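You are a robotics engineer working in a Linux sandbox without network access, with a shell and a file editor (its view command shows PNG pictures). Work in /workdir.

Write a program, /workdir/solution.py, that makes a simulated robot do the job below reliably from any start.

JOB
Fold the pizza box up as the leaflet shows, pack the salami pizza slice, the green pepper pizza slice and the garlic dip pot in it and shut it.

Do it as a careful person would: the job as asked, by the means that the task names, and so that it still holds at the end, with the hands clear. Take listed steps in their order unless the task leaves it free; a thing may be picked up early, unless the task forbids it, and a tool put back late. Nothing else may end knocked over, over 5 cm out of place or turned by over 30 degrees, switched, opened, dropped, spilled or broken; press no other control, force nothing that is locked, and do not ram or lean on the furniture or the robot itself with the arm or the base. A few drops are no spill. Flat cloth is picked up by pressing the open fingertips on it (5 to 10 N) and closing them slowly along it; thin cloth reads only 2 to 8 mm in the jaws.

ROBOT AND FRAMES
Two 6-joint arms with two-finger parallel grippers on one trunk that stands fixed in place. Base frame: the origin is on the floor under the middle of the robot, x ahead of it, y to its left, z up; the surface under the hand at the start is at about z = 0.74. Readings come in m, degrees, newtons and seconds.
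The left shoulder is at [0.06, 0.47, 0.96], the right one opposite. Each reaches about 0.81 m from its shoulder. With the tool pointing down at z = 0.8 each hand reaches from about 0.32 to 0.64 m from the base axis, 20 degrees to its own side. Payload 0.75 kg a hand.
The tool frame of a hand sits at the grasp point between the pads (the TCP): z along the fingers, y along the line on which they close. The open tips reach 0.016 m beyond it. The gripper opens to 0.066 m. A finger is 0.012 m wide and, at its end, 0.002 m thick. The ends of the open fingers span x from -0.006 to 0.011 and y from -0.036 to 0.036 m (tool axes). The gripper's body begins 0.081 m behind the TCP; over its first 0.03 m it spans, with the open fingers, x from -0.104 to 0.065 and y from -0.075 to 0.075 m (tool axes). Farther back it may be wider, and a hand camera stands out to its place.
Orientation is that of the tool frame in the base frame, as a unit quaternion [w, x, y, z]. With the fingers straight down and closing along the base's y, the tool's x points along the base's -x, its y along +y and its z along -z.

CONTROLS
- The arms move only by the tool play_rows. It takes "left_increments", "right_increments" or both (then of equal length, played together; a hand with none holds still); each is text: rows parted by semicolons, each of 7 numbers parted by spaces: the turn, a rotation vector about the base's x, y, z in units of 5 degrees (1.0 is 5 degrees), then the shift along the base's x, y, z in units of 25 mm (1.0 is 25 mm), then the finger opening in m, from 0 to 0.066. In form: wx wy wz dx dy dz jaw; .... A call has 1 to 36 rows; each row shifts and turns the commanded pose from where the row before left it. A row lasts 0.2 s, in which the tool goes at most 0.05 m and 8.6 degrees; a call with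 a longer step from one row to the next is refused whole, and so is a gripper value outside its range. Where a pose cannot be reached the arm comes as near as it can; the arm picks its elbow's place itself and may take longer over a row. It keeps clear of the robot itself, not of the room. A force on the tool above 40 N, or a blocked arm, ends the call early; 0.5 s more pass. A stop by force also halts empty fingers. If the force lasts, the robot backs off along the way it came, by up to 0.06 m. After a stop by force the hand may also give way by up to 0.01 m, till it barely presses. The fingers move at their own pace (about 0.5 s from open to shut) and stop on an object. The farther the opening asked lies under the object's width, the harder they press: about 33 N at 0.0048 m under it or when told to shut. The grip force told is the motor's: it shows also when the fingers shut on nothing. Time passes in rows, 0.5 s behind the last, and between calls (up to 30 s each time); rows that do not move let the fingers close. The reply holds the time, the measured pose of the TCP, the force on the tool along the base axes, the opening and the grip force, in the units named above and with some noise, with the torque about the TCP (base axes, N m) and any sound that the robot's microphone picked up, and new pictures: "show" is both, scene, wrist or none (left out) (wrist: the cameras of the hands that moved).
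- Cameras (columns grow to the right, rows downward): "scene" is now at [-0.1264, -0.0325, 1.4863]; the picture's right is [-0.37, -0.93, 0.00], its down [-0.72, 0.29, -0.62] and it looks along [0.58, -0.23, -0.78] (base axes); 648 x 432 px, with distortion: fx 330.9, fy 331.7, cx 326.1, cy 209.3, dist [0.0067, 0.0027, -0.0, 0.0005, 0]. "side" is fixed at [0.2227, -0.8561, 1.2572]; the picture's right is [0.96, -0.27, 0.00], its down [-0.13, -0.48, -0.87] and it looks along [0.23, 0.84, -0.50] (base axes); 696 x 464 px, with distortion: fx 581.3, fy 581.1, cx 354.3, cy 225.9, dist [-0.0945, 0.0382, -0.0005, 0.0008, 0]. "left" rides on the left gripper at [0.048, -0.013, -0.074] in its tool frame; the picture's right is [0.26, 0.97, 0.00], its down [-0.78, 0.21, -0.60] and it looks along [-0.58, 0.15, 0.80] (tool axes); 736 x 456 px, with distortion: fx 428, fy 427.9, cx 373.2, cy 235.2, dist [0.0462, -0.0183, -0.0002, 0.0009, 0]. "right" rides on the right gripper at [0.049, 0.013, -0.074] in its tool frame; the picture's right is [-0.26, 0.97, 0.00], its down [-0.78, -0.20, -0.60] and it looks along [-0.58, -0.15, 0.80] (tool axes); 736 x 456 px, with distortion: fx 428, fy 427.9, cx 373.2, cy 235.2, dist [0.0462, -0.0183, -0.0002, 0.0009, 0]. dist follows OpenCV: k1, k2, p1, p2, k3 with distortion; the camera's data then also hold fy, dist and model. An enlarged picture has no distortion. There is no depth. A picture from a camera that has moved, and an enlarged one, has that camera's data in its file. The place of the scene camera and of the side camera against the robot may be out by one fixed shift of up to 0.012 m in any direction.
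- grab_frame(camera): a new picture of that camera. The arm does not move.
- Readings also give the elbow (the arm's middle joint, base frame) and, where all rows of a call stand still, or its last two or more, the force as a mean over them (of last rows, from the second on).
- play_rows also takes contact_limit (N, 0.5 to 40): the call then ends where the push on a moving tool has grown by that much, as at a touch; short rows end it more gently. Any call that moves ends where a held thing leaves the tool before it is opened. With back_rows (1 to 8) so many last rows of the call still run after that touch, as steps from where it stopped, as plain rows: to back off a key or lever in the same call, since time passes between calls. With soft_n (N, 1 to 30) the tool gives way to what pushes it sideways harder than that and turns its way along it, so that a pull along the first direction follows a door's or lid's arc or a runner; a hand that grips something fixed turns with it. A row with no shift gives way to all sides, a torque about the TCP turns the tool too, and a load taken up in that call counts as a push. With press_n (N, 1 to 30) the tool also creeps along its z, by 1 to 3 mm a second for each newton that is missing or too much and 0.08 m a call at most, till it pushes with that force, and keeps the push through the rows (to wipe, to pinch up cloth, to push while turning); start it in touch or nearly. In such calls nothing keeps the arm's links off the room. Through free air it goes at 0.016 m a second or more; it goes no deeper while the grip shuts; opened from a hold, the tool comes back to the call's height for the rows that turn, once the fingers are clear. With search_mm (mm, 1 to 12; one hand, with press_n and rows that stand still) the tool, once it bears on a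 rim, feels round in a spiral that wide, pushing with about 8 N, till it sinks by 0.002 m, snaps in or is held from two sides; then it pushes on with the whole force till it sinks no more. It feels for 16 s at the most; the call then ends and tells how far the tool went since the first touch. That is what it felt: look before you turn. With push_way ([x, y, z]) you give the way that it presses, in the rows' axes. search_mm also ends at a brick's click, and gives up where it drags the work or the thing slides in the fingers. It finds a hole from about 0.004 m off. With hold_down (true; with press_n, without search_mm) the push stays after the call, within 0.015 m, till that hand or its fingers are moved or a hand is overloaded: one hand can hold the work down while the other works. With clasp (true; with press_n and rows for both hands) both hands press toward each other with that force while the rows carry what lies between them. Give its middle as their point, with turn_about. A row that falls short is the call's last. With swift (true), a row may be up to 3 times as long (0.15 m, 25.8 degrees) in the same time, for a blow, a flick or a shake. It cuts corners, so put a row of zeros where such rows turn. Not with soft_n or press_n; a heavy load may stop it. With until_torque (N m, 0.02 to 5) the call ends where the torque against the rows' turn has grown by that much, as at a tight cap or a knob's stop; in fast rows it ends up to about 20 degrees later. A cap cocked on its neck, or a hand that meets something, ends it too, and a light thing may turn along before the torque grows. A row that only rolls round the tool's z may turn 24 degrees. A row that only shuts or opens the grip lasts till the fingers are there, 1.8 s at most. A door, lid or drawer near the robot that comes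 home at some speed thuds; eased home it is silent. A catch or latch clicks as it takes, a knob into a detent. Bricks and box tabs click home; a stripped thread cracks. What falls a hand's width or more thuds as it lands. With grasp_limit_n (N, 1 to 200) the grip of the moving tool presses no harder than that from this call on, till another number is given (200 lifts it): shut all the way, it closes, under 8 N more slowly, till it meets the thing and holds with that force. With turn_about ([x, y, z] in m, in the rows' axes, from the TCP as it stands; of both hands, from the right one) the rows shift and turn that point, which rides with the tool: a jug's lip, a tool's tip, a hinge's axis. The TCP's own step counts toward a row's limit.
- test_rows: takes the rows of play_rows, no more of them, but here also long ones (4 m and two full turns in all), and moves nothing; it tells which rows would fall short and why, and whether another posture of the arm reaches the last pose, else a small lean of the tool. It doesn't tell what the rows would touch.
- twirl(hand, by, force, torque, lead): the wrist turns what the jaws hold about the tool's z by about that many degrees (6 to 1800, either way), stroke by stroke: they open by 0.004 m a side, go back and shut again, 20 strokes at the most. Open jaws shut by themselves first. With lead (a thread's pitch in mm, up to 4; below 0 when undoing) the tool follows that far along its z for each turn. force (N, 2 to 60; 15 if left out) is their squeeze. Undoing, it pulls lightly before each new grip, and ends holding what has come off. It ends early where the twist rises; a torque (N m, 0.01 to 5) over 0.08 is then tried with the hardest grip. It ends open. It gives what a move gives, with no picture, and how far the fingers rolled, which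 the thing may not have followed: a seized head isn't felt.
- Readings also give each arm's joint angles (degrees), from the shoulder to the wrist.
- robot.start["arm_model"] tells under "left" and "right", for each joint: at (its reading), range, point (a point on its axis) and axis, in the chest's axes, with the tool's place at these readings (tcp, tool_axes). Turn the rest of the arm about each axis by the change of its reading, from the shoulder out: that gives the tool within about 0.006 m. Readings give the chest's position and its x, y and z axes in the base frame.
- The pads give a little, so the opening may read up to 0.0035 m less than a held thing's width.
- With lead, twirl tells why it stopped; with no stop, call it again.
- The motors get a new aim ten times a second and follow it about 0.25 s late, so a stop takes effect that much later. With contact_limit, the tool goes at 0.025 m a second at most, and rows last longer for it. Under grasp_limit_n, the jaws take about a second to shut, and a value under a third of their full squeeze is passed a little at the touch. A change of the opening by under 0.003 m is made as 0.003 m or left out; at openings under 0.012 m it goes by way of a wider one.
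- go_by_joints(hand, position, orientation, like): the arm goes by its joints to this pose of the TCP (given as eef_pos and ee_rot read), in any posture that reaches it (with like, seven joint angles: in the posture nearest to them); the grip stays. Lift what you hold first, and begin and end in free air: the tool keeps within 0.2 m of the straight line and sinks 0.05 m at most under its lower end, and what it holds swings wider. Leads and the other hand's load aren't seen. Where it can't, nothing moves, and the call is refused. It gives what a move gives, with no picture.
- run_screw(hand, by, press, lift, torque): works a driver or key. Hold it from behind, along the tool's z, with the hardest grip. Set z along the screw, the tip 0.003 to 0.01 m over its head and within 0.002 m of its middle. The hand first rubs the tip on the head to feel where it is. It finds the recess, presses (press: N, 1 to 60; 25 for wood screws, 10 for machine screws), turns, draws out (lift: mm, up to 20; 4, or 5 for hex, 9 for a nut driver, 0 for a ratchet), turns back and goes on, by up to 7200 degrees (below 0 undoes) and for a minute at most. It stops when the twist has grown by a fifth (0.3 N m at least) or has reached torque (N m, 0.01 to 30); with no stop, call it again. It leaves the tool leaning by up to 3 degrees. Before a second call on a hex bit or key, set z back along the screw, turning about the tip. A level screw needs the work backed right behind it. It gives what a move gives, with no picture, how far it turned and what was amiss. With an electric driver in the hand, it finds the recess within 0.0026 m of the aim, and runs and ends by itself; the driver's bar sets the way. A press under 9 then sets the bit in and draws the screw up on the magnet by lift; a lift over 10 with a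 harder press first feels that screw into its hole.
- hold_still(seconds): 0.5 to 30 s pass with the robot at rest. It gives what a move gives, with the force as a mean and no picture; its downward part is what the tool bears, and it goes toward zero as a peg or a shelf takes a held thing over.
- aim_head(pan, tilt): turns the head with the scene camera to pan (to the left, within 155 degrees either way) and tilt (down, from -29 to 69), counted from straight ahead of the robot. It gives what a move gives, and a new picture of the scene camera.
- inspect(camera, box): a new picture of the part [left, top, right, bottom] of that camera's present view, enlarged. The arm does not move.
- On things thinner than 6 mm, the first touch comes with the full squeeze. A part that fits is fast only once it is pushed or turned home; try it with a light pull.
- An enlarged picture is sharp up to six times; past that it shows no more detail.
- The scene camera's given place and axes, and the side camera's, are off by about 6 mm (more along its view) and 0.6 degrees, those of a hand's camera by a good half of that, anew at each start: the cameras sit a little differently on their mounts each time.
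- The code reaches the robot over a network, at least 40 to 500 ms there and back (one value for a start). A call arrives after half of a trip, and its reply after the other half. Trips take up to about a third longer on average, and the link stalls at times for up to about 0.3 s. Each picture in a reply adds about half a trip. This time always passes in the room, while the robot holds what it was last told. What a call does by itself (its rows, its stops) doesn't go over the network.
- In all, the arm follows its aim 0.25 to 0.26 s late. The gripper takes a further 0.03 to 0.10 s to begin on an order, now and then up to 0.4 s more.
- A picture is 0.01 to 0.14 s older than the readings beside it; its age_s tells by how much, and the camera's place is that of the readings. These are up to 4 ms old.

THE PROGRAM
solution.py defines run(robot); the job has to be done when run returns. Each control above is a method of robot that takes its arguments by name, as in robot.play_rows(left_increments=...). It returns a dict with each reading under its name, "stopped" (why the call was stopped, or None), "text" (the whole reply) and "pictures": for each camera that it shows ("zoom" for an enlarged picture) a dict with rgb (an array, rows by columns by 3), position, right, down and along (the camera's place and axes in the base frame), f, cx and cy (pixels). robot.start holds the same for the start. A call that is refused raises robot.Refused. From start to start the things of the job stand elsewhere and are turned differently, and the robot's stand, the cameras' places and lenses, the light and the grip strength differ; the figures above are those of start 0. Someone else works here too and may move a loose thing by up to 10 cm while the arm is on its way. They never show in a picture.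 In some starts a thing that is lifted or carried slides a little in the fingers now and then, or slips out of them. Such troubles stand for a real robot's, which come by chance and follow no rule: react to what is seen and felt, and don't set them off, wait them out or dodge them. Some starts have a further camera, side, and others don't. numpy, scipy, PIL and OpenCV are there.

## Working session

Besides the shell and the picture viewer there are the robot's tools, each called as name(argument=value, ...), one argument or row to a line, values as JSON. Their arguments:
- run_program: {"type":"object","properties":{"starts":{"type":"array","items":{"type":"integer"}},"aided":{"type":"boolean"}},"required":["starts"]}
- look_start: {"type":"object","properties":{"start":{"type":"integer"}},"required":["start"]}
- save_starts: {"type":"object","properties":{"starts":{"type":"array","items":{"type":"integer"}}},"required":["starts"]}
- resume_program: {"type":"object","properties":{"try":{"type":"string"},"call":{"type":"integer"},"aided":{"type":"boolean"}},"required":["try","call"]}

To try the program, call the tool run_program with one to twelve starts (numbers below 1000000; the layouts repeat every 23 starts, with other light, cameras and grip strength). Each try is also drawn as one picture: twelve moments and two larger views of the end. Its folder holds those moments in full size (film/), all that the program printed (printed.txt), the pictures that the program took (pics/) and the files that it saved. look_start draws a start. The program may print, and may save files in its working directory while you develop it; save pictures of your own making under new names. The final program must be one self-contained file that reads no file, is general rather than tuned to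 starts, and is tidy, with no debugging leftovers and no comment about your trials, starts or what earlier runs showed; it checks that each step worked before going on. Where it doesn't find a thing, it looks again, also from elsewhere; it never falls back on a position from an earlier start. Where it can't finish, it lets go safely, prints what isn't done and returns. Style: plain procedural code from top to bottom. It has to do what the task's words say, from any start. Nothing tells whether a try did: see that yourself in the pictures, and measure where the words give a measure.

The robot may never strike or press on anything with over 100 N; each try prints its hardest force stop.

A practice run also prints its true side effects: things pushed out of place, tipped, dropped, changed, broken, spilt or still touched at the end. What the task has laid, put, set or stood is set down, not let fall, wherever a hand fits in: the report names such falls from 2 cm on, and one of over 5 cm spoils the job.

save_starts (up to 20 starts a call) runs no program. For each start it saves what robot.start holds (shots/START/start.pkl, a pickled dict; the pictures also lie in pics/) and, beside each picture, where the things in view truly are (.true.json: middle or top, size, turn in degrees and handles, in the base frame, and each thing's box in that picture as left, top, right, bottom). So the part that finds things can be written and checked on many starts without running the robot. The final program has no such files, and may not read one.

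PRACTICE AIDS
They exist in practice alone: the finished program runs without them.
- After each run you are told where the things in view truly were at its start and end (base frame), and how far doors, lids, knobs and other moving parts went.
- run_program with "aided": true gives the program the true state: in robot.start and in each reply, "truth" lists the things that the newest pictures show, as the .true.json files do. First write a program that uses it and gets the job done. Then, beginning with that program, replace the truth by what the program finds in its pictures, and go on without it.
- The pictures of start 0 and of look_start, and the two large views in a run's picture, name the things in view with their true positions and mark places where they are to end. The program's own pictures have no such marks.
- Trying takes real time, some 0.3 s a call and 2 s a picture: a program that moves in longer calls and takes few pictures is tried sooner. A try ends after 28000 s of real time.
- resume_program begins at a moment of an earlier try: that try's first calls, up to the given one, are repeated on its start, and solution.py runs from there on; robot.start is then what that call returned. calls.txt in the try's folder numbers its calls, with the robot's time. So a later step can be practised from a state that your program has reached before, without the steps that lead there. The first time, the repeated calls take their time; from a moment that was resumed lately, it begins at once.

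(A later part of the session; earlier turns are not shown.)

run_program(
  starts=[68,69,70,71,72,73,74,75,76,77,78,79],
)

```text
start 68: the program did not end by itself; ended at 99 s after 42 calls; force stops 0; side effects: none; picture: runs/051_start68/film.png
truly, at the start (base frame, m): pizza box middle [0.424, 0.118, 0.741], turned 163.0 degrees; salami pizza slice middle [0.499, -0.408, 0.762], turned 88.0 degrees; pizza box inside top [0.423, 0.117, 0.743], turned 163.0 degrees; green pepper pizza slice middle [0.414, -0.412, 0.762], turned 97.0 degrees; garlic dip pot middle [0.326, -0.416, 0.763], turned -87.0 degrees; pizza board middle [0.414, -0.412, 0.746], turned -87.0 degrees; pizza box right back ear middle [0.277, 0.038, 0.741], turned to 0.0 degrees (shut 90.0, open 0.0); pizza box back wall middle [0.388, 0.003, 0.741], turned to -0.0 degrees (shut 90.0, open 0.0); pizza box right lid wing middle [0.251, -0.079, 0.741], turned to 0.0 degrees (shut 90.0, open 0.0); pizza box right side middle [0.313, 0.153, 0.741], turned to 0.0 degrees (shut 90.0, open 0.0); pizza box lid middle [0.353, -0.108, 0.741], turned to 0.0 degrees (shut 90.0, open 0.0); pizza box lid flap middle [0.32, -0.214, 0.741], turned to 0.0 degrees (shut 90.0, open 0.0); pizza box left back ear middle [0.499, -0.031, 0.741], turned to 0.0 degrees (shut 90.0, open 0.0); pizza box left lid wing middle [0.454, -0.143, 0.741], turned to 0.0 degrees (shut 90.0, open 0.0); pizza box right front ear middle [0.35, 0.27, 0.741], turned to -0.0 degrees (shut 90.0, open 0.0); pizza box left side middle [0.535, 0.084, 0.741], turned to 0.0 degrees (shut 90.0, open 0.0)
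truly, at the end (base frame, m): pizza box middle [0.424, 0.118, 0.741], turned 163.0 degrees; salami pizza slice middle [0.499, -0.408, 0.762], turned 88.0 degrees; pizza box inside top [0.423, 0.117, 0.743], turned 163.0 degrees; green pepper pizza slice middle [0.414, -0.412, 0.762], turned 97.0 degrees; garlic dip pot middle [0.326, -0.416, 0.763], turned -87.0 degrees; pizza board middle [0.414, -0.412, 0.746], turned -87.0 degrees; pizza box right front ear middle [0.35, 0.27, 0.741], turned to -0.0 degrees (shut 90.0, open 0.0); pizza box lid flap middle [0.32, -0.214, 0.741], turned to 0.0 degrees (shut 90.0, open 0.0); pizza box inner wall middle [0.477, 0.287, 0.741], turned to 0.0 degrees (shut 90.0, open 0.0); pizza box wall top middle [0.468, 0.261, 0.741], turned to -0.0 degrees (shut 90.0, open 0.0); pizza box front wall middle [0.46, 0.234, 0.741], turned to -0.0 degrees (shut 90.0, open 0.0); pizza box right side middle [0.313, 0.153, 0.741], turned to 0.0 degrees (shut 90.0, open 0.0); pizza box left lid wing middle [0.454, -0.143, 0.741], turned to 0.0 degrees (shut 90.0, open 0.0); pizza box lid middle [0.353, -0.108, 0.741], turned to 0.0 degrees (shut 90.0, open 0.0); pizza box left front ear middle [0.571, 0.201, 0.741], turned to -0.0 degrees (shut 90.0, open 0.0); pizza box right lid wing middle [0.251, -0.079, 0.741], turned to 0.0 degrees (shut 90.0, open 0.0)
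truly, parts that move: pizza box right back ear turns from 90 (shut) to 0 (open) degrees: 0 at the start, 0 to 0 on the way, 0 at the end; pizza box back wall turns from 90 (shut) to 0 (open) degrees: -0 at the start, -0 to -0 on the way, -0 at the end; pizza box right lid wing turns from 90 (shut) to 0 (open) degrees: 0 at the start, 0 to 0 on the way, 0 at the end; pizza box right side turns from 90 (shut) to 0 (open) degrees: 0 at the start, 0 to 0 on the way, 0 at the end; pizza box lid turns from 90 (shut) to 0 (open) degrees: 0 at the start, 0 to 0 on the way, 0 at the end; pizza box lid flap turns from 90 (shut) to 0 (open) degrees: 0 at the start, 0 to 0 on the way, 0 at the end; pizza box left back ear turns from 90 (shut) to 0 (open) degrees: 0 at the start, 0 to 0 on the way, 0 at the end; pizza box left lid wing turns from 90 (shut) to 0 (open) degrees: 0 at the start, 0 to 0 on the way, 0 at the end

start 69: the program ran to its end; ended at 1339 s after 553 calls; force stops 0; side effects: none; picture: runs/051_start69/film.png
truly, at the start (base frame, m): pizza box middle [0.385, 0.073, 0.741], turned 163.0 degrees; salami pizza slice middle [0.597, -0.346, 0.762], turned 95.0 degrees; pizza box inside top [0.384, 0.072, 0.743], turned 163.0 degrees; green pepper pizza slice middle [0.513, -0.36, 0.762], turned 104.0 degrees; garlic dip pot middle [0.426, -0.375, 0.763], turned -80.0 degrees; pizza box back wall middle [0.349, -0.043, 0.741], turned to -0.0 degrees (shut 90.0, open 0.0); pizza box right side middle [0.273, 0.107, 0.741], turned to 0.0 degrees (shut 90.0, open 0.0); pizza box right back ear middle [0.238, -0.008, 0.741], turned to 0.0 degrees (shut 90.0, open 0.0); pizza box left side middle [0.496, 0.039, 0.741], turned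 to 0.0 degrees (shut 90.0, open 0.0); pizza box left back ear middle [0.46, -0.076, 0.741], turned to 0.0 degrees (shut 90.0, open 0.0); pizza box lid middle [0.315, -0.153, 0.741], turned to 0.0 degrees (shut 90.0, open 0.0); pizza box front wall middle [0.42, 0.189, 0.741], turned to -0.0 degrees (shut 90.0, open 0.0); pizza board middle [0.513, -0.36, 0.746], turned -80.0 degrees; pizza box right lid wing middle [0.213, -0.126, 0.741], turned to 0.0 degrees (shut 90.0, open 0.0); pizza box right front ear middle [0.309, 0.224, 0.741], turned to -0.0 degrees (shut 90.0, open 0.0); pizza box wall top middle [0.428, 0.216, 0.741], turned to -0.0 degrees (shut 90.0, open 0.0)
truly, at the end (base frame, m): pizza box middle [0.347, 0.105, 0.741], turned 175.0 degrees; salami pizza slice middle [0.386, 0.083, 0.753], turned 70.0 degrees; pizza box inside top [0.347, 0.103, 0.743], turned 175.0 degrees; green pepper pizza slice middle [0.303, 0.095, 0.753], turned 99.0 degrees; garlic dip pot middle [0.353, 0.147, 0.754], turned -86.0 degrees; pizza box wall top middle [0.356, 0.198, 0.791], turned to 90.3 degrees (shut 90.0, open 0.0); pizza box right front ear middle [0.294, 0.204, 0.766], turned to 89.6 degrees (shut 90.0, open 0.0); pizza box front wall middle [0.357, 0.201, 0.766], turned to 89.4 degrees (shut 90.0, open 0.0); pizza board middle [0.513, -0.36, 0.746], turned -80.0 degrees; pizza box inner wall middle [0.356, 0.194, 0.766], turned to 88.9 degrees (shut 90.0, open 0.0); pizza box lid flap middle [0.355, 0.189, 0.769], turned to 86.8 degrees (shut 90.0, open 0.0); pizza box left front ear middle [0.418, 0.192, 0.766], turned to 89.6 degrees (shut 90.0, open 0.0); pizza box right side middle [0.256, 0.113, 0.766], turned to 90.0 degrees (shut 90.0, open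 0.0); pizza box right lid wing middle [0.263, 0.109, 0.771], turned to 96.5 degrees (shut 90.0, open 0.0); pizza box lid middle [0.347, 0.098, 0.79], turned to 92.8 degrees (shut 90.0, open 0.0); pizza box left lid wing middle [0.433, 0.092, 0.771], turned to 93.1 degrees (shut 90.0, open 0.0)
truly, parts that move: pizza box back wall turns from 90 (shut) to 0 (open) degrees: -0 at the start, -0 to 90.5 on the way, 87.5 at the end; pizza box right side turns from 90 (shut) to 0 (open) degrees: 0 at the start, 0 to 158.8 on the way, 90 at the end; pizza box right back ear turns from 90 (shut) to 0 (open) degrees: 0 at the start, -65.8 to 166.4 on the way, 89.4 at the end; pizza box left side turns from 90 (shut) to 0 (open) degrees: 0 at the start, 0 to 155.7 on the way, 90.2 at the end; pizza box left back ear turns from 90 (shut) to 0 (open) degrees: 0 at the start, -58 to 170.1 on the way, 89.5 at the end; pizza box lid turns from 90 (shut) to 0 (open) degrees: 0 at the start, -0.1 to 92.8 on the way, 92.8 at the end; pizza box front wall turns from 90 (shut) to 0 (open) degrees: -0 at the start, -0 to 90.6 on the way, 89.4 at the end; pizza box right lid wing turns from 90 (shut) to 0 (open) degrees: 0 at the start, 0 to 165.4 on the way, 96.5 at the end
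The box is folded, packed and shut.

start 70: the program ran to its end; ended at 1402 s after 576 calls; force stops 0; side effects: none; picture: runs/051_start70/film.png
truly, at the start (base frame, m): pizza box middle [0.389, 0.115, 0.741], turned 153.0 degrees; salami pizza slice middle [0.627, -0.398, 0.762], turned 75.0 degrees; pizza box inside top [0.389, 0.113, 0.743], turned 153.0 degrees; green pepper pizza slice middle [0.543, -0.384, 0.762], turned 84.0 degrees; garlic dip pot middle [0.456, -0.369, 0.763], turned -100.0 degrees; pizza box left lid wing middle [0.374, -0.148, 0.741], turned to 0.0 degrees (shut 90.0, open 0.0); pizza board middle [0.543, -0.384, 0.746], turned -100.0 degrees; pizza box lid flap middle [0.231, -0.196, 0.741], turned to 0.0 degrees (shut 90.0, open 0.0); pizza box right back ear middle [0.231, 0.06, 0.741], turned to 0.0 degrees (shut 90.0, open 0.0); pizza box lid middle [0.281, -0.096, 0.741], turned to 0.0 degrees (shut 90.0, open 0.0); pizza box back wall middle [0.334, 0.007, 0.741], turned to -0.0 degrees (shut 90.0, open 0.0); pizza box right side middle [0.286, 0.168, 0.741], turned to 0.0 degrees (shut 90.0, open 0.0); pizza box left back ear middle [0.438, -0.045, 0.741], turned to 0.0 degrees (shut 90.0, open 0.0); pizza box right lid wing middle [0.185, -0.051, 0.741], turned to 0.0 degrees (shut 90.0, open 0.0); pizza box left side middle [0.493, 0.062, 0.741], turned to 0.0 degrees (shut 90.0, open 0.0); pizza box right front ear middle [0.342, 0.277, 0.741], turned to -0.0 degrees (shut 90.0, open 0.0)
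truly, at the end (base frame, m): pizza box middle [0.358, 0.105, 0.741], turned 174.0 degrees; salami pizza slice middle [0.399, 0.087, 0.753], turned 72.0 degrees; pizza box inside top [0.358, 0.103, 0.743], turned 174.0 degrees; green pepper pizza slice middle [0.314, 0.094, 0.753], turned 98.0 degrees; garlic dip pot middle [0.362, 0.147, 0.754], turned -106.0 degrees; pizza box wall top middle [0.368, 0.198, 0.791], turned to 89.4 degrees (shut 90.0, open 0.0); pizza box right front ear middle [0.307, 0.204, 0.766], turned to 89.6 degrees (shut 90.0, open 0.0); pizza box front wall middle [0.369, 0.201, 0.766], turned to 89.4 degrees (shut 90.0, open 0.0); pizza box inner wall middle [0.368, 0.194, 0.766], turned to 89.8 degrees (shut 90.0, open 0.0); pizza box lid flap middle [0.368, 0.189, 0.77], turned to 87.1 degrees (shut 90.0, open 0.0); pizza board middle [0.543, -0.384, 0.746], turned -100.0 degrees; pizza box left front ear middle [0.43, 0.191, 0.766], turned to 89.6 degrees (shut 90.0, open 0.0); pizza box right side middle [0.267, 0.114, 0.766], turned to 90.1 degrees (shut 90.0, open 0.0); pizza box right lid wing middle [0.274, 0.11, 0.771], turned to 97.1 degrees (shut 90.0, open 0.0); pizza box lid middle [0.358, 0.098, 0.79], turned to 92.6 degrees (shut 90.0, open 0.0); pizza box left lid wing middle [0.442, 0.092, 0.771], turned to 97.5 degrees (shut 90.0, open 0.0)
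truly, parts that move: pizza box left lid wing turns from 90 (shut) to 0 (open) degrees: 0 at the start, 0 to 167.8 on the way, 97.5 at the end; pizza box lid flap turns from 90 (shut) to 0 (open) degrees: 0 at the start, 0 to 135.8 on the way, 87.1 at the end; pizza box right back ear turns from 90 (shut) to 0 (open) degrees: 0 at the start, -65.7 to 165.8 on the way, 89.4 at the end; pizza box lid turns from 90 (shut) to 0 (open) degrees: 0 at the start, -3.5 to 92.6 on the way, 92.6 at the end; pizza box back wall turns from 90 (shut) to 0 (open) degrees: -0 at the start, -0.3 to 90.5 on the way, 87.5 at the end; pizza box right side turns from 90 (shut) to 0 (open) degrees: 0 at the start, 0 to 158.8 on the way, 90.1 at the end; pizza box left back ear turns from 90 (shut) to 0 (open) degrees: 0 at the start, -59.2 to 169.6 on the way, 89.5 at the end; pizza box right lid wing turns from 90 (shut) to 0 (open) degrees: 0 at the start, 0 to 167 on the way, 97.1 at the end
The box is folded, packed and shut.

start 71: the program ran to its end; ended at 1451 s after 568 calls; force stops 0; side effects: none; picture: runs/051_start71/film.png
truly, at the start (base frame, m): pizza box middle [0.414, 0.11, 0.741], turned 144.0 degrees; salami pizza slice middle [0.515, -0.425, 0.762], turned 85.0 degrees; pizza box inside top [0.413, 0.109, 0.743], turned 144.0 degrees; green pepper pizza slice middle [0.43, -0.425, 0.762], turned 94.0 degrees; garlic dip pot middle [0.342, -0.424, 0.763], turned -90.0 degrees; pizza box back wall middle [0.342, 0.012, 0.741], turned to -0.0 degrees (shut 90.0, open 0.0); pizza box right back ear middle [0.249, 0.081, 0.741], turned to 0.0 degrees (shut 90.0, open 0.0); pizza box lid middle [0.274, -0.081, 0.741], turned to -0.0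 degrees (shut 90.0, open 0.0); pizza box right lid wing middle [0.186, -0.021, 0.741], turned to 0.0 degrees (shut 90.0, open 0.0); pizza box left back ear middle [0.436, -0.056, 0.741], turned to 0.0 degrees (shut 90.0, open 0.0); pizza box right side middle [0.32, 0.179, 0.741], turned to 0.0 degrees (shut 90.0, open 0.0); pizza box left lid wing middle [0.357, -0.147, 0.741], turned to 0.0 degrees (shut 90.0, open 0.0); pizza box lid flap middle [0.208, -0.171, 0.741], turned to 0.0 degrees (shut 90.0, open 0.0); pizza board middle [0.43, -0.425, 0.746], turned -90.0 degrees; pizza box left side middle [0.508, 0.041, 0.741], turned to 0.0 degrees (shut 90.0, open 0.0); pizza box front wall middle [0.486, 0.208, 0.741], turned to -0.0 degrees (shut 90.0, open 0.0)
truly, at the end (base frame, m): pizza box middle [0.358, 0.107, 0.741], turned 173.0 degrees; salami pizza slice middle [0.402, 0.092, 0.753], turned 70.0 degrees; pizza box inside top [0.358, 0.105, 0.743], turned 173.0 degrees; green pepper pizza slice middle [0.313, 0.099, 0.753], turned 96.0 degrees; garlic dip pot middle [0.364, 0.15, 0.754], turned -95.0 degrees; pizza board middle [0.431, -0.425, 0.746], turned -90.0 degrees; pizza box wall top middle [0.369, 0.2, 0.791], turned to 89.9 degrees (shut 90.0, open 0.0); pizza box right front ear middle [0.307, 0.207, 0.766], turned to 89.6 degrees (shut 90.0, open 0.0); pizza box front wall middle [0.369, 0.203, 0.766], turned to 89.4 degrees (shut 90.0, open 0.0); pizza box inner wall middle [0.368, 0.196, 0.766], turned to 89.3 degrees (shut 90.0, open 0.0); pizza box lid flap middle [0.368, 0.191, 0.772], turned to 87.5 degrees (shut 90.0, open 0.0); pizza box left front ear middle [0.43, 0.192, 0.766], turned to 89.6 degrees (shut 90.0, open 0.0);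 pizza box right side middle [0.267, 0.117, 0.766], turned to 90.1 degrees (shut 90.0, open 0.0); pizza box right lid wing middle [0.274, 0.113, 0.772], turned to 99.1 degrees (shut 90.0, open 0.0); pizza box lid middle [0.357, 0.1, 0.791], turned to 92.0 degrees (shut 90.0, open 0.0); pizza box left lid wing middle [0.441, 0.093, 0.772], turned to 99.8 degrees (shut 90.0, open 0.0)
truly, parts that move: pizza box back wall turns from 90 (shut) to 0 (open) degrees: -0 at the start, -0.5 to 90.5 on the way, 87.4 at the end; pizza box right back ear turns from 90 (shut) to 0 (open) degrees: 0 at the start, -64.9 to 165.2 on the way, 89.4 at the end; pizza box lid turns from 90 (shut) to 0 (open) degrees: -0 at the start, -1.7 to 92 on the way, 92 at the end; pizza box right lid wing turns from 90 (shut) to 0 (open) degrees: 0 at the start, 0 to 169.6 on the way, 99.1 at the end; pizza box left back ear turns from 90 (shut) to 0 (open) degrees: 0 at the start, -61.6 to 170.2 on the way, 89.5 at the end; pizza box right side turns from 90 (shut) to 0 (open) degrees: 0 at the start, 0 to 158.5 on the way, 90.1 at the end; pizza box left lid wing turns from 90 (shut) to 0 (open) degrees: 0 at the start, 0 to 169.1 on the way, 99.8 at the end; pizza box lid flap turns from 90 (shut) to 0 (open) degrees: 0 at the start, 0 to 136.9 on the way, 87.5 at the end
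The box is folded, packed and shut.

start 72: the program ran to its end; ended at 1308 s after 572 calls; force stops 0; side effects: none; picture: runs/051_start72/film.png
truly, at the start (base frame, m): pizza box middle [0.454, 0.122, 0.741], turned 159.0 degrees; salami pizza slice middle [0.541, -0.377, 0.762], turned 98.0 degrees; pizza box inside top [0.453, 0.12, 0.743], turned 159.0 degrees; green pepper pizza slice middle [0.458, -0.396, 0.762], turned 107.0 degrees; garlic dip pot middle [0.373, -0.415, 0.763], turned -77.0 degrees; pizza box right back ear middle [0.302, 0.051, 0.741], turned to 0.0 degrees (shut 90.0, open 0.0); pizza box right side middle [0.345, 0.164, 0.741], turned to 0.0 degrees (shut 90.0, open 0.0); pizza box right lid wing middle [0.268, -0.065, 0.741], turned to 0.0 degrees (shut 90.0, open 0.0); pizza box lid flap middle [0.329, -0.204, 0.741], turned to 0.0 degrees (shut 90.0, open 0.0); pizza box back wall middle [0.41, 0.009, 0.741], turned to -0.0 degrees (shut 90.0, open 0.0); pizza board middle [0.458, -0.396, 0.746], turned -77.0 degrees; pizza box lid middle [0.369, -0.099, 0.741], turned to 0.0 degrees (shut 90.0, open 0.0); pizza box left lid wing middle [0.467, -0.141, 0.741], turned to 0.0 degrees (shut 90.0, open 0.0); pizza box right front ear middle [0.389, 0.278, 0.741], turned to -0.0 degrees (shut 90.0, open 0.0); pizza box left back ear middle [0.519, -0.032, 0.741], turned to 0.0 degrees (shut 90.0, open 0.0); pizza box front wall middle [0.497, 0.235, 0.741], turned to -0.0 degrees (shut 90.0, open 0.0)
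truly, at the end (base frame, m): pizza box middle [0.349, 0.098, 0.741], turned 174.0 degrees; salami pizza slice middle [0.39, 0.081, 0.753], turned 71.0 degrees; pizza box inside top [0.349, 0.096, 0.743], turned 174.0 degrees; green pepper pizza slice middle [0.304, 0.088, 0.753], turned 98.0 degrees; garlic dip pot middle [0.355, 0.14, 0.754], turned -82.0 degrees; pizza board middle [0.458, -0.396, 0.746], turned -77.0 degrees; pizza box wall top middle [0.359, 0.191, 0.791], turned to 90.5 degrees (shut 90.0, open 0.0); pizza box right front ear middle [0.297, 0.197, 0.766], turned to 89.6 degrees (shut 90.0, open 0.0); pizza box front wall middle [0.359, 0.194, 0.766], turned to 89.4 degrees (shut 90.0, open 0.0); pizza box inner wall middle [0.359, 0.187, 0.766], turned to 88.7 degrees (shut 90.0, open 0.0); pizza box lid flap middle [0.358, 0.183, 0.771], turned to 87.2 degrees (shut 90.0, open 0.0); pizza box left front ear middle [0.421, 0.185, 0.766], turned to 89.6 degrees (shut 90.0, open 0.0); pizza box right side middle [0.258, 0.107, 0.766], turned to 90.1 degrees (shut 90.0, open 0.0); pizza box right lid wing middle [0.262, 0.103, 0.772], turned to 89.7 degrees (shut 90.0, open 0.0); pizza box lid middle [0.349, 0.091, 0.791], turned to 92.4 degrees (shut 90.0, open 0.0); pizza box left lid wing middle [0.433, 0.086, 0.772], turned to 98.0 degrees (shut 90.0, open 0.0)
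truly, parts that move: pizza box right back ear turns from 90 (shut) to 0 (open) degrees: 0 at the start, -64.8 to 164.4 on the way, 89.4 at the end; pizza box right side turns from 90 (shut) to 0 (open) degrees: 0 at the start, 0 to 158.4 on the way, 90.1 at the end; pizza box right lid wing turns from 90 (shut) to 0 (open) degrees: 0 at the start, 0 to 162.9 on the way, 89.7 at the end; pizza box lid flap turns from 90 (shut) to 0 (open) degrees: 0 at the start, 0 to 138.1 on the way, 87.2 at the end; pizza box back wall turns from 90 (shut) to 0 (open) degrees: -0 at the start, -0.7 to 90.5 on the way, 87.4 at the end; pizza box lid turns from 90 (shut) to 0 (open) degrees: 0 at the start, 0 to 92.4 on the way, 92.4 at the end; pizza box left lid wing turns from 90 (shut) to 0 (open) degrees: 0 at the start, 0 to 167.9 on the way, 98 at the end; pizza box right front ear turns from 90 (shut) to 0 (open) degrees: -0 at the start, -69.9 to 153.8 on the way, 89.6 at the end
The box is folded, packed and shut.

start 73: the program ran to its end; ended at 1422 s after 580 calls; force stops 0; side effects: none; picture: runs/051_start73/film.png
truly, at the start (base frame, m): pizza box middle [0.401, 0.068, 0.741], turned -179.0 degrees; salami pizza slice middle [0.535, -0.366, 0.762], turned 95.0 degrees; pizza box inside top [0.401, 0.066, 0.743], turned -179.0 degrees; green pepper pizza slice middle [0.451, -0.381, 0.762], turned 104.0 degrees; garlic dip pot middle [0.364, -0.396, 0.763], turned -80.0 degrees; pizza board middle [0.451, -0.381, 0.746], turned -80.0 degrees; pizza box lid flap middle [0.404, -0.281, 0.741], turned to 0.0 degrees (shut 90.0, open 0.0); pizza box lid middle [0.403, -0.17, 0.741], turned to 0.0 degrees (shut 90.0, open 0.0);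 pizza box right back ear middle [0.286, -0.054, 0.741], turned to 0.0 degrees (shut 90.0, open 0.0); pizza box right lid wing middle [0.297, -0.174, 0.741], turned to 0.0 degrees (shut 90.0, open 0.0); pizza box right side middle [0.285, 0.067, 0.741], turned to 0.0 degrees (shut 90.0, open 0.0); pizza box left lid wing middle [0.51, -0.172, 0.741], turned to 0.0 degrees (shut 90.0, open 0.0); pizza box back wall middle [0.402, -0.054, 0.741], turned to -0.0 degrees (shut 90.0, open 0.0); pizza box right front ear middle [0.284, 0.189, 0.741], turned to -0.0 degrees (shut 90.0, open 0.0); pizza box front wall middle [0.4, 0.189, 0.741], turned to -0.0 degrees (shut 90.0, open 0.0); pizza box left back ear middle [0.518, -0.052, 0.741], turned to 0.0 degrees (shut 90.0, open 0.0)
truly, at the end (base frame, m): pizza box middle [0.359, 0.094, 0.741], turned 174.0 degrees; salami pizza slice middle [0.401, 0.077, 0.753], turned 72.0 degrees; pizza box inside top [0.359, 0.092, 0.743], turned 174.0 degrees; green pepper pizza slice middle [0.313, 0.084, 0.753], turned 96.0 degrees; garlic dip pot middle [0.362, 0.133, 0.754], turned -85.0 degrees; pizza board middle [0.451, -0.381, 0.746], turned -80.0 degrees; pizza box wall top middle [0.369, 0.187, 0.791], turned to 88.9 degrees (shut 90.0, open 0.0); pizza box right front ear middle [0.307, 0.193, 0.766], turned to 89.6 degrees (shut 90.0, open 0.0); pizza box front wall middle [0.369, 0.19, 0.766], turned to 89.4 degrees (shut 90.0, open 0.0); pizza box inner wall middle [0.368, 0.183, 0.767], turned to 90.3 degrees (shut 90.0, open 0.0); pizza box lid flap middle [0.368, 0.179, 0.77], turned to 87.1 degrees (shut 90.0, open 0.0); pizza box left front ear middle [0.43, 0.18, 0.766], turned to 89.6 degrees (shut 90.0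, open 0.0); pizza box right side middle [0.268, 0.103, 0.766], turned to 90.1 degrees (shut 90.0, open 0.0); pizza box right lid wing middle [0.272, 0.099, 0.771], turned to 91.2 degrees (shut 90.0, open 0.0); pizza box lid middle [0.358, 0.087, 0.79], turned to 92.5 degrees (shut 90.0, open 0.0); pizza box left lid wing middle [0.444, 0.081, 0.771], turned to 94.1 degrees (shut 90.0, open 0.0)
truly, parts that move: pizza box lid flap turns from 90 (shut) to 0 (open) degrees: 0 at the start, 0 to 136.2 on the way, 87.1 at the end; pizza box lid turns from 90 (shut) to 0 (open) degrees: 0 at the start, -0.1 to 92.5 on the way, 92.5 at the end; pizza box right back ear turns from 90 (shut) to 0 (open) degrees: 0 at the start, -65.4 to 168.5 on the way, 89.7 at the end; pizza box right lid wing turns from 90 (shut) to 0 (open) degrees: 0 at the start, 0 to 165.6 on the way, 91.2 at the end; pizza box right side turns from 90 (shut) to 0 (open) degrees: 0 at the start, 0 to 158.5 on the way, 90.1 at the end; pizza box left lid wing turns from 90 (shut) to 0 (open) degrees: 0 at the start, 0 to 166.4 on the way, 94.1 at the end; pizza box back wall turns from 90 (shut) to 0 (open) degrees: -0 at the start, -0.5 to 90.5 on the way, 87.4 at the end; pizza box right front ear turns from 90 (shut) to 0 (open) degrees: -0 at the start, -70.3 to 158.3 on the way, 89.6 at the end
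The box is folded, packed and shut.

start 74: the program ran to its end; ended at 1280 s after 543 calls; force stops 0; side effects: none; picture: runs/051_start74/film.png
truly, at the start (base frame, m): pizza box middle [0.406, 0.094, 0.741], turned 163.0 degrees; salami pizza slice middle [0.545, -0.424, 0.762], turned 62.0 degrees; pizza box inside top [0.406, 0.092, 0.743], turned 163.0 degrees; green pepper pizza slice middle [0.467, -0.391, 0.762], turned 71.0 degrees; garlic dip pot middle [0.386, -0.357, 0.763], turned -113.0 degrees; pizza box right back ear middle [0.26, 0.012, 0.741], turned to 0.0 degrees (shut 90.0, open 0.0); pizza box back wall middle [0.371, -0.022, 0.741], turned to -0.0 degrees (shut 90.0, open 0.0); pizza box right lid wing middle [0.235, -0.105, 0.741], turned to 0.0 degrees (shut 90.0, open 0.0); pizza box lid middle [0.337, -0.133, 0.741], turned to 0.0 degrees (shut 90.0, open 0.0); pizza box right side middle [0.295, 0.128, 0.741], turned to 0.0 degrees (shut 90.0, open 0.0); pizza box left back ear middle [0.482, -0.056, 0.741], turned to 0.0 degrees (shut 90.0, open 0.0); pizza box left lid wing middle [0.438, -0.167, 0.741], turned to 0.0 degrees (shut 90.0, open 0.0); pizza box lid flap middle [0.305, -0.24, 0.741], turned to 0.0 degrees (shut 90.0, open 0.0); pizza box left side middle [0.518, 0.06, 0.741], turned to 0.0 degrees (shut 90.0, open 0.0); pizza board middle [0.467, -0.391, 0.746], turned -113.0 degrees; pizza box right front ear middle [0.331, 0.245, 0.741], turned to -0.0 degrees (shut 90.0, open 0.0)
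truly, at the end (base frame, m): pizza box middle [0.345, 0.104, 0.741], turned 175.0 degrees; salami pizza slice middle [0.386, 0.084, 0.753], turned 71.0 degrees; pizza box inside top [0.345, 0.102, 0.743], turned 175.0 degrees; green pepper pizza slice middle [0.301, 0.095, 0.753], turned 99.0 degrees; garlic dip pot middle [0.349, 0.145, 0.754], turned -118.0 degrees; pizza board middle [0.467, -0.391, 0.746], turned -113.0 degrees; pizza box wall top middle [0.354, 0.197, 0.791], turned to 88.3 degrees (shut 90.0, open 0.0); pizza box right front ear middle [0.292, 0.203, 0.766], turned to 89.6 degrees (shut 90.0, open 0.0); pizza box front wall middle [0.354, 0.2, 0.766], turned to 89.4 degrees (shut 90.0, open 0.0); pizza box inner wall middle [0.354, 0.193, 0.767], turned to 90.9 degrees (shut 90.0, open 0.0); pizza box lid flap middle [0.353, 0.189, 0.766], turned to 86.0 degrees (shut 90.0, open 0.0); pizza box left front ear middle [0.416, 0.191, 0.766], turned to 89.6 degrees (shut 90.0, open 0.0); pizza box right side middle [0.254, 0.113, 0.766], turned to 89.9 degrees (shut 90.0, open 0.0); pizza box right lid wing middle [0.258, 0.108, 0.769], turned to 90.6 degrees (shut 90.0, open 0.0); pizza box lid middle [0.344, 0.097, 0.788], turned to 93.7 degrees (shut 90.0, open 0.0); pizza box left lid wing middle [0.43, 0.092, 0.769], turned to 93.0 degrees (shut 90.0, open 0.0)
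truly, parts that move: pizza box right back ear turns from 90 (shut) to 0 (open) degrees: 0 at the start, -64 to 166.6 on the way, 89.4 at the end; pizza box back wall turns from 90 (shut) to 0 (open) degrees: -0 at the start, -0.1 to 90.5 on the way, 87.5 at the end; pizza box right lid wing turns from 90 (shut) to 0 (open) degrees: 0 at the start, 0 to 164.6 on the way, 90.6 at the end; pizza box lid turns from 90 (shut) to 0 (open) degrees: 0 at the start, -0.1 to 93.7 on the way, 93.7 at the end; pizza box right side turns from 90 (shut) to 0 (open) degrees: 0 at the start, 0 to 157.8 on the way, 89.9 at the end; pizza box left back ear turns from 90 (shut) to 0 (open) degrees: 0 at the start, -77.2 to 166 on the way, 89.4 at the end; pizza box left lid wing turns from 90 (shut) to 0 (open) degrees: 0 at the start, 0 to 165.3 on the way, 93 at the end; pizza box lid flap turns from 90 (shut) to 0 (open) degrees: 0 at the start, 0 to 133 on the way, 86 at the end
The box is folded, packed and shut.

start 75: the program ran to its end; ended at 1392 s after 577 calls; force stops 0; side effects: none; picture: runs/051_start75/film.png
truly, at the start (base frame, m): pizza box middle [0.444, 0.115, 0.741], turned 164.0 degrees; salami pizza slice middle [0.594, -0.347, 0.762], turned 95.0 degrees; pizza box inside top [0.444, 0.113, 0.743], turned 164.0 degrees; green pepper pizza slice middle [0.51, -0.363, 0.762], turned 104.0 degrees; garlic dip pot middle [0.424, -0.378, 0.763], turned -80.0 degrees; pizza board middle [0.51, -0.362, 0.746], turned -80.0 degrees; pizza box right back ear middle [0.299, 0.031, 0.741], turned to 0.0 degrees (shut 90.0, open 0.0); pizza box back wall middle [0.41, -0.001, 0.741], turned to -0.0 degrees (shut 90.0, open 0.0);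 pizza box lid flap middle [0.347, -0.22, 0.741], turned to 0.0 degrees (shut 90.0, open 0.0); pizza box right side middle [0.333, 0.147, 0.741], turned to 0.0 degrees (shut 90.0, open 0.0); pizza box right lid wing middle [0.275, -0.086, 0.741], turned to 0.0 degrees (shut 90.0, open 0.0); pizza box lid middle [0.378, -0.113, 0.741], turned to 0.0 degrees (shut 90.0, open 0.0); pizza box left lid wing middle [0.479, -0.146, 0.741], turned to 0.0 degrees (shut 90.0, open 0.0); pizza box left back ear middle [0.522, -0.033, 0.741], turned to 0.0 degrees (shut 90.0, open 0.0); pizza box left side middle [0.556, 0.083, 0.741], turned to 0.0 degrees (shut 90.0, open 0.0); pizza box right front ear middle [0.367, 0.265, 0.741], turned to -0.0 degrees (shut 90.0, open 0.0)
truly, at the end (base frame, m): pizza box middle [0.344, 0.1, 0.741], turned 173.0 degrees; salami pizza slice middle [0.387, 0.082, 0.753], turned 71.0 degrees; pizza box inside top [0.344, 0.098, 0.743], turned 173.0 degrees; green pepper pizza slice middle [0.301, 0.095, 0.753], turned 98.0 degrees; garlic dip pot middle [0.35, 0.139, 0.754], turned -86.0 degrees; pizza box wall top middle [0.355, 0.193, 0.791], turned to 88.3 degrees (shut 90.0, open 0.0); pizza box right front ear middle [0.293, 0.2, 0.766], turned to 89.6 degrees (shut 90.0, open 0.0); pizza board middle [0.51, -0.362, 0.746], turned -80.0 degrees; pizza box front wall middle [0.356, 0.196, 0.766], turned to 89.4 degrees (shut 90.0, open 0.0); pizza box inner wall middle [0.355, 0.189, 0.767], turned to 90.8 degrees (shut 90.0, open 0.0); pizza box lid flap middle [0.354, 0.184, 0.769], turned to 86.7 degrees (shut 90.0, open 0.0); pizza box left front ear middle [0.417, 0.185, 0.766], turned to 89.6 degrees (shut 90.0, open 0.0); pizza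 box right side middle [0.253, 0.11, 0.766], turned to 90.0 degrees (shut 90.0, open 0.0); pizza box right lid wing middle [0.26, 0.106, 0.771], turned to 98.7 degrees (shut 90.0, open 0.0); pizza box lid middle [0.343, 0.093, 0.79], turned to 93.0 degrees (shut 90.0, open 0.0); pizza box left lid wing middle [0.427, 0.086, 0.771], turned to 98.2 degrees (shut 90.0, open 0.0)
truly, parts that move: pizza box right back ear turns from 90 (shut) to 0 (open) degrees: 0 at the start, -67 to 166.8 on the way, 89.4 at the end; pizza box back wall turns from 90 (shut) to 0 (open) degrees: -0 at the start, -0.4 to 90.5 on the way, 87.5 at the end; pizza box lid flap turns from 90 (shut) to 0 (open) degrees: 0 at the start, 0 to 136.6 on the way, 86.7 at the end; pizza box right side turns from 90 (shut) to 0 (open) degrees: 0 at the start, 0 to 159 on the way, 90 at the end; pizza box right lid wing turns from 90 (shut) to 0 (open) degrees: 0 at the start, 0 to 169 on the way, 98.7 at the end; pizza box lid turns from 90 (shut) to 0 (open) degrees: 0 at the start, -0.1 to 93 on the way, 93 at the end; pizza box left lid wing turns from 90 (shut) to 0 (open) degrees: 0 at the start, 0 to 168.3 on the way, 98.2 at the end; pizza box left back ear turns from 90 (shut) to 0 (open) degrees: 0 at the start, -76.6 to 166.8 on the way, 89.4 at the end
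The box is folded, packed and shut.

start 76: the program ran to its end; ended at 1451 s after 574 calls; force stops 0; side effects: none; picture: runs/051_start76/film.png
truly, at the start (base frame, m): pizza box middle [0.429, 0.085, 0.741], turned -167.0 degrees; salami pizza slice middle [0.518, -0.404, 0.762], turned 92.0 degrees; pizza box inside top [0.429, 0.083, 0.743], turned -167.0 degrees; green pepper pizza slice middle [0.433, -0.415, 0.762], turned 101.0 degrees; garlic dip pot middle [0.346, -0.426, 0.763], turned -83.0 degrees; pizza box right side middle [0.316, 0.058, 0.741], turned to 0.0 degrees (shut 90.0, open 0.0); pizza box right back ear middle [0.343, -0.059, 0.741], turned to 0.0 degrees (shut 90.0, open 0.0); pizza board middle [0.433, -0.415, 0.746], turned -83.0 degrees; pizza box back wall middle [0.456, -0.034, 0.741], turned to -0.0 degrees (shut 90.0, open 0.0); pizza box right lid wing middle [0.38, -0.174, 0.741], turned to 0.0 degrees (shut 90.0, open 0.0); pizza box right front ear middle [0.288, 0.178, 0.741], turned to -0.0 degrees (shut 90.0, open 0.0); pizza box lid flap middle [0.507, -0.255, 0.741], turned to 0.0 degrees (shut 90.0, open 0.0); pizza box front wall middle [0.402, 0.203, 0.741], turned to -0.0 degrees (shut 90.0, open 0.0); pizza box wall top middle [0.395, 0.23, 0.741], turned to -0.0 degrees (shut 90.0, open 0.0); pizza box left side middle [0.542, 0.111, 0.741], turned to 0.0 degrees (shut 90.0, open 0.0); pizza box lid middle [0.482, -0.147, 0.741], turned to 0.0 degrees (shut 90.0, open 0.0)
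truly, at the end (base frame, m): pizza box middle [0.345, 0.097, 0.741], turned 174.0 degrees; salami pizza slice middle [0.387, 0.078, 0.753], turned 70.0 degrees; pizza box inside top [0.345, 0.095, 0.743], turned 174.0 degrees; green pepper pizza slice middle [0.301, 0.086, 0.753], turned 97.0 degrees; garlic dip pot middle [0.351, 0.135, 0.754], turned -88.0 degrees; pizza board middle [0.433, -0.415, 0.746], turned -83.0 degrees; pizza box wall top middle [0.355, 0.19, 0.791], turned to 89.7 degrees (shut 90.0, open 0.0); pizza box right front ear middle [0.293, 0.197, 0.766], turned to 89.6 degrees (shut 90.0, open 0.0); pizza box front wall middle [0.355, 0.193, 0.766], turned to 89.4 degrees (shut 90.0, open 0.0); pizza box inner wall middle [0.354, 0.186, 0.766], turned to 89.5 degrees (shut 90.0, open 0.0); pizza box lid flap middle [0.354, 0.182, 0.772], turned to 87.6 degrees (shut 90.0, open 0.0); pizza box left front ear middle [0.417, 0.183, 0.766], turned to 89.6 degrees (shut 90.0, open 0.0); pizza box right side middle [0.254, 0.107, 0.766], turned to 90.0 degrees (shut 90.0, open 0.0); pizza box right lid wing middle [0.259, 0.103, 0.772], turned to 93.0 degrees (shut 90.0, open 0.0); pizza box lid middle [0.344, 0.09, 0.791], turned to 92.0 degrees (shut 90.0, open 0.0); pizza box left lid wing middle [0.43, 0.085, 0.772], turned to 94.6 degrees (shut 90.0, open 0.0)
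truly, parts that move: pizza box right side turns from 90 (shut) to 0 (open) degrees: 0 at the start, 0 to 158.6 on the way, 90 at the end; pizza box right back ear turns from 90 (shut) to 0 (open) degrees: 0 at the start, -65.4 to 170.9 on the way, 90.5 at the end; pizza box back wall turns from 90 (shut) to 0 (open) degrees: -0 at the start, -0.9 to 90.6 on the way, 87.5 at the end; pizza box right lid wing turns from 90 (shut) to 0 (open) degrees: 0 at the start, 0 to 166.9 on the way, 93 at the end; pizza box right front ear turns from 90 (shut) to 0 (open) degrees: -0 at the start, -70.6 to 160.2 on the way, 89.6 at the end; pizza box lid flap turns from 90 (shut) to 0 (open) degrees: 0 at the start, 0 to 135.4 on the way, 87.6 at the end; pizza box front wall turns from 90 (shut) to 0 (open) degrees: -0 at the start, -0 to 90.5 on the way, 89.4 at the end; pizza box wall top turns from 90 (shut) to 0 (open) degrees: -0 at the start, -0 to 97.5 on the way, 89.7 at the end
The box is folded, packed and shut.

start 77: the program ran to its end; ended at 1310 s after 566 calls; force stops 0; side effects: none; picture: runs/051_start77/film.png
truly, at the start (base frame, m): pizza box middle [0.449, 0.079, 0.741], turned -170.0 degrees; salami pizza slice middle [0.489, -0.376, 0.762], turned 87.0 degrees; pizza box inside top [0.45, 0.078, 0.743], turned -170.0 degrees; green pepper pizza slice middle [0.404, -0.379, 0.762], turned 96.0 degrees; garlic dip pot middle [0.316, -0.382, 0.763], turned -88.0 degrees; pizza box right back ear middle [0.356, -0.059, 0.741], turned to 0.0 degrees (shut 90.0, open 0.0); pizza box right side middle [0.335, 0.06, 0.741], turned to 0.0 degrees (shut 90.0, open 0.0); pizza box right lid wing middle [0.386, -0.176, 0.741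], turned to 0.0 degrees (shut 90.0, open 0.0); pizza box back wall middle [0.47, -0.04, 0.741], turned to -0.0 degrees (shut 90.0, open 0.0); pizza box right front ear middle [0.314, 0.18, 0.741], turned to -0.0 degrees (shut 90.0, open 0.0); pizza box lid middle [0.49, -0.155, 0.741], turned to 0.0 degrees (shut 90.0, open 0.0); pizza board middle [0.404, -0.379, 0.746], turned -88.0 degrees; pizza box front wall middle [0.429, 0.199, 0.741], turned to -0.0 degrees (shut 90.0, open 0.0); pizza box wall top middle [0.424, 0.226, 0.741], turned to -0.0 degrees (shut 90.0, open 0.0); pizza box left back ear middle [0.584, -0.02, 0.741], turned to 0.0 degrees (shut 90.0, open 0.0); pizza box left side middle [0.564, 0.099, 0.741], turned to 0.0 degrees (shut 90.0, open 0.0)
truly, at the end (base frame, m): pizza box middle [0.358, 0.104, 0.741], turned 175.0 degrees; salami pizza slice middle [0.401, 0.087, 0.753], turned 72.0 degrees; pizza box inside top [0.358, 0.102, 0.743], turned 175.0 degrees; green pepper pizza slice middle [0.314, 0.095, 0.753], turned 100.0 degrees; garlic dip pot middle [0.363, 0.147, 0.754], turned -93.0 degrees; pizza board middle [0.404, -0.379, 0.746], turned -88.0 degrees; pizza box wall top middle [0.365, 0.197, 0.791], turned to 89.8 degrees (shut 90.0, open 0.0); pizza box right front ear middle [0.303, 0.202, 0.766], turned to 89.6 degrees (shut 90.0, open 0.0); pizza box front wall middle [0.366, 0.201, 0.766], turned to 89.4 degrees (shut 90.0, open 0.0); pizza box lid flap middle [0.365, 0.189, 0.772], turned to 87.6 degrees (shut 90.0, open 0.0); pizza box inner wall middle [0.365, 0.194, 0.766], turned to 89.4 degrees (shut 90.0, open 0.0); pizza box left front ear middle [0.427, 0.192, 0.766], turned to 89.6 degrees (shut 90.0,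 open 0.0); pizza box right lid wing middle [0.273, 0.107, 0.772], turned to 96.5 degrees (shut 90.0, open 0.0); pizza box right side middle [0.267, 0.111, 0.766], turned to 90.0 degrees (shut 90.0, open 0.0); pizza box lid middle [0.357, 0.097, 0.791], turned to 91.9 degrees (shut 90.0, open 0.0); pizza box left lid wing middle [0.442, 0.094, 0.772], turned to 97.5 degrees (shut 90.0, open 0.0)
truly, parts that move: pizza box right back ear turns from 90 (shut) to 0 (open) degrees: 0 at the start, -66.5 to 168.4 on the way, 89.4 at the end; pizza box right side turns from 90 (shut) to 0 (open) degrees: 0 at the start, 0 to 158.6 on the way, 90 at the end; pizza box right lid wing turns from 90 (shut) to 0 (open) degrees: 0 at the start, 0 to 166.2 on the way, 96.5 at the end; pizza box back wall turns from 90 (shut) to 0 (open) degrees: -0 at the start, -0.3 to 90.5 on the way, 87.4 at the end; pizza box right front ear turns from 90 (shut) to 0 (open) degrees: -0 at the start, -70.4 to 156.6 on the way, 89.6 at the end; pizza box lid turns from 90 (shut) to 0 (open) degrees: 0 at the start, -0.1 to 91.9 on the way, 91.9 at the end; pizza box front wall turns from 90 (shut) to 0 (open) degrees: -0 at the start, -0 to 90.6 on the way, 89.4 at the end; pizza box wall top turns from 90 (shut) to 0 (open) degrees: -0 at the start, -0 to 97.5 on the way, 89.8 at the end
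The box is folded, packed and shut.

start 78: the program ran to its end; ended at 1295 s after 568 calls; force stops 0; side effects: none; picture: runs/051_start78/film.png
truly, at the start (base frame, m): pizza box middle [0.39, 0.07, 0.741], turned 159.0 degrees; salami pizza slice middle [0.576, -0.376, 0.762], turned 85.0 degrees; pizza box inside top [0.389, 0.068, 0.743], turned 159.0 degrees; green pepper pizza slice middle [0.491, -0.376, 0.762], turned 94.0 degrees; garlic dip pot middle [0.403, -0.375, 0.763], turned -90.0 degrees; pizza box right back ear middle [0.238, -0.001, 0.741], turned to 0.0 degrees (shut 90.0, open 0.0); pizza box back wall middle [0.346, -0.043, 0.741], turned to -0.0 degrees (shut 90.0, open 0.0); pizza box right side middle [0.281, 0.112, 0.741], turned to 0.0 degrees (shut 90.0, open 0.0); pizza box lid flap middle [0.263, -0.255, 0.741], turned to 0.0 degrees (shut 90.0, open 0.0); pizza box right lid wing middle [0.203, -0.116, 0.741], turned to 0.0 degrees (shut 90.0, open 0.0); pizza box lid middle [0.304, -0.152, 0.741], turned to 0.0 degrees (shut 90.0, open 0.0); pizza board middle [0.491, -0.376, 0.746], turned -90.0 degrees; pizza box left lid wing middle [0.401, -0.193, 0.741], turned to 0.0 degrees (shut 90.0, open 0.0); pizza box left back ear middle [0.454, -0.085, 0.741], turned to 0.0 degrees (shut 90.0, open 0.0); pizza box left side middle [0.498, 0.028, 0.741], turned to 0.0 degrees (shut 90.0, open 0.0); pizza box right front ear middle [0.326, 0.226, 0.741], turned to -0.0 degrees (shut 90.0, open 0.0)
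truly, at the end (base frame, m): pizza box middle [0.355, 0.104, 0.741], turned 174.0 degrees; salami pizza slice middle [0.395, 0.086, 0.753], turned 73.0 degrees; pizza box inside top [0.355, 0.102, 0.743], turned 174.0 degrees; green pepper pizza slice middle [0.311, 0.095, 0.753], turned 98.0 degrees; garlic dip pot middle [0.359, 0.145, 0.754], turned -96.0 degrees; pizza board middle [0.491, -0.376, 0.746], turned -90.0 degrees; pizza box wall top middle [0.365, 0.197, 0.791], turned to 89.7 degrees (shut 90.0, open 0.0); pizza box right front ear middle [0.303, 0.203, 0.766], turned to 89.6 degrees (shut 90.0, open 0.0); pizza box front wall middle [0.365, 0.2, 0.766], turned to 89.4 degrees (shut 90.0, open 0.0); pizza box inner wall middle [0.364, 0.193, 0.766], turned to 89.5 degrees (shut 90.0, open 0.0); pizza box lid flap middle [0.364, 0.188, 0.767], turned to 86.3 degrees (shut 90.0, open 0.0); pizza box left front ear middle [0.426, 0.191, 0.766], turned to 89.6 degrees (shut 90.0, open 0.0); pizza box right side middle [0.264, 0.112, 0.766], turned to 90.1 degrees (shut 90.0, open 0.0); pizza box right lid wing middle [0.269, 0.108, 0.77], turned to 91.5 degrees (shut 90.0, open 0.0); pizza box lid middle [0.355, 0.097, 0.789], turned to 93.4 degrees (shut 90.0, open 0.0); pizza box left lid wing middle [0.439, 0.091, 0.77], turned to 97.9 degrees (shut 90.0, open 0.0)
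truly, parts that move: pizza box right back ear turns from 90 (shut) to 0 (open) degrees: 0 at the start, -66.3 to 167.5 on the way, 89.4 at the end; pizza box back wall turns from 90 (shut) to 0 (open) degrees: -0 at the start, -0.4 to 90.5 on the way, 87.5 at the end; pizza box right side turns from 90 (shut) to 0 (open) degrees: 0 at the start, 0 to 159.1 on the way, 90.1 at the end; pizza box lid flap turns from 90 (shut) to 0 (open) degrees: 0 at the start, 0 to 138.9 on the way, 86.3 at the end; pizza box right lid wing turns from 90 (shut) to 0 (open) degrees: 0 at the start, 0 to 165.8 on the way, 91.5 at the end; pizza box lid turns from 90 (shut) to 0 (open) degrees: 0 at the start, 0 to 93.4 on the way, 93.4 at the end; pizza box left lid wing turns from 90 (shut) to 0 (open) degrees: 0 at the start, 0 to 167.6 on the way, 97.9 at the end; pizza box left back ear turns from 90 (shut) to 0 (open) degrees: 0 at the start, -76.6 to 165.1 on the way, 89.5 at the end
The box is folded, packed and shut.

start 79: the program ran to its end; ended at 1298 s after 551 calls; force stops 0; side effects: none; picture: runs/051_start79/film.png
truly, at the start (base frame, m): pizza box middle [0.47, 0.112, 0.741], turned 173.0 degrees; salami pizza slice middle [0.574, -0.343, 0.762], turned 95.0 degrees; pizza box inside top [0.47, 0.11, 0.743], turned 173.0 degrees; green pepper pizza slice middle [0.491, -0.358, 0.762], turned 104.0 degrees; garlic dip pot middle [0.404, -0.374, 0.763], turned -80.0 degrees; pizza box right back ear middle [0.339, 0.008, 0.741], turned to 0.0 degrees (shut 90.0, open 0.0); pizza box right side middle [0.355, 0.127, 0.741], turned to 0.0 degrees (shut 90.0, open 0.0); pizza box back wall middle [0.454, -0.008, 0.741], turned to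 -0.0 degrees (shut 90.0, open 0.0); pizza box right lid wing middle [0.333, -0.113, 0.741], turned to 0.0 degrees (shut 90.0, open 0.0); pizza box lid middle [0.439, -0.123, 0.741], turned to 0.0 degrees (shut 90.0, open 0.0); pizza box right front ear middle [0.371, 0.249, 0.741], turned to -0.0 degrees (shut 90.0, open 0.0); pizza box left back ear middle [0.569, -0.023, 0.741], turned to 0.0 degrees (shut 90.0, open 0.0); pizza box lid flap middle [0.425, -0.234, 0.741], turned to 0.0 degrees (shut 90.0, open 0.0); pizza box front wall middle [0.486, 0.232, 0.741], turned to -0.0 degrees (shut 90.0, open 0.0); pizza board middle [0.491, -0.358, 0.746], turned -80.0 degrees; pizza box left side middle [0.585, 0.097, 0.741], turned to 0.0 degrees (shut 90.0, open 0.0)
truly, at the end (base frame, m): pizza box middle [0.352, 0.1, 0.741], turned 175.0 degrees; salami pizza slice middle [0.394, 0.082, 0.753], turned 72.0 degrees; pizza box inside top [0.352, 0.099, 0.743], turned 175.0 degrees; green pepper pizza slice middle [0.308, 0.091, 0.753], turned 98.0 degrees; garlic dip pot middle [0.356, 0.141, 0.754], turned -84.0 degrees; pizza box wall top middle [0.36, 0.194, 0.791], turned to 89.3 degrees (shut 90.0, open 0.0); pizza board middle [0.491, -0.358, 0.746], turned -80.0 degrees; pizza box right front ear middle [0.298, 0.199, 0.766], turned to 89.6 degrees (shut 90.0, open 0.0); pizza box front wall middle [0.361, 0.197, 0.766], turned to 89.4 degrees (shut 90.0, open 0.0); pizza box inner wall middle [0.36, 0.19, 0.766], turned to 89.9 degrees (shut 90.0, open 0.0); pizza box lid flap middle [0.36, 0.185, 0.77], turned to 86.9 degrees (shut 90.0, open 0.0); pizza box left front ear middle [0.422, 0.188, 0.766], turned to 89.6 degrees (shut 90.0, open 0.0);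 pizza box right side middle [0.261, 0.109, 0.766], turned to 90.0 degrees (shut 90.0, open 0.0); pizza box right lid wing middle [0.266, 0.104, 0.771], turned to 91.6 degrees (shut 90.0, open 0.0); pizza box lid middle [0.352, 0.093, 0.79], turned to 92.8 degrees (shut 90.0, open 0.0); pizza box left lid wing middle [0.436, 0.089, 0.771], turned to 98.9 degrees (shut 90.0, open 0.0)
truly, parts that move: pizza box right back ear turns from 90 (shut) to 0 (open) degrees: 0 at the start, -64.1 to 166.5 on the way, 89.4 at the end; pizza box right side turns from 90 (shut) to 0 (open) degrees: 0 at the start, 0 to 158.1 on the way, 90 at the end; pizza box back wall turns from 90 (shut) to 0 (open) degrees: -0 at the start, -0.2 to 90.5 on the way, 87.5 at the end; pizza box right lid wing turns from 90 (shut) to 0 (open) degrees: 0 at the start, 0 to 164.9 on the way, 91.6 at the end; pizza box lid turns from 90 (shut) to 0 (open) degrees: 0 at the start, -0.1 to 92.8 on the way, 92.8 at the end; pizza box right front ear turns from 90 (shut) to 0 (open) degrees: -0 at the start, -69.2 to 158.3 on the way, 89.6 at the end; pizza box left back ear turns from 90 (shut) to 0 (open) degrees: 0 at the start, -59.8 to 167.8 on the way, 89.4 at the end; pizza box lid flap turns from 90 (shut) to 0 (open) degrees: 0 at the start, 0 to 136.7 on the way, 86.9 at the end
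The box is folded, packed and shut.
```

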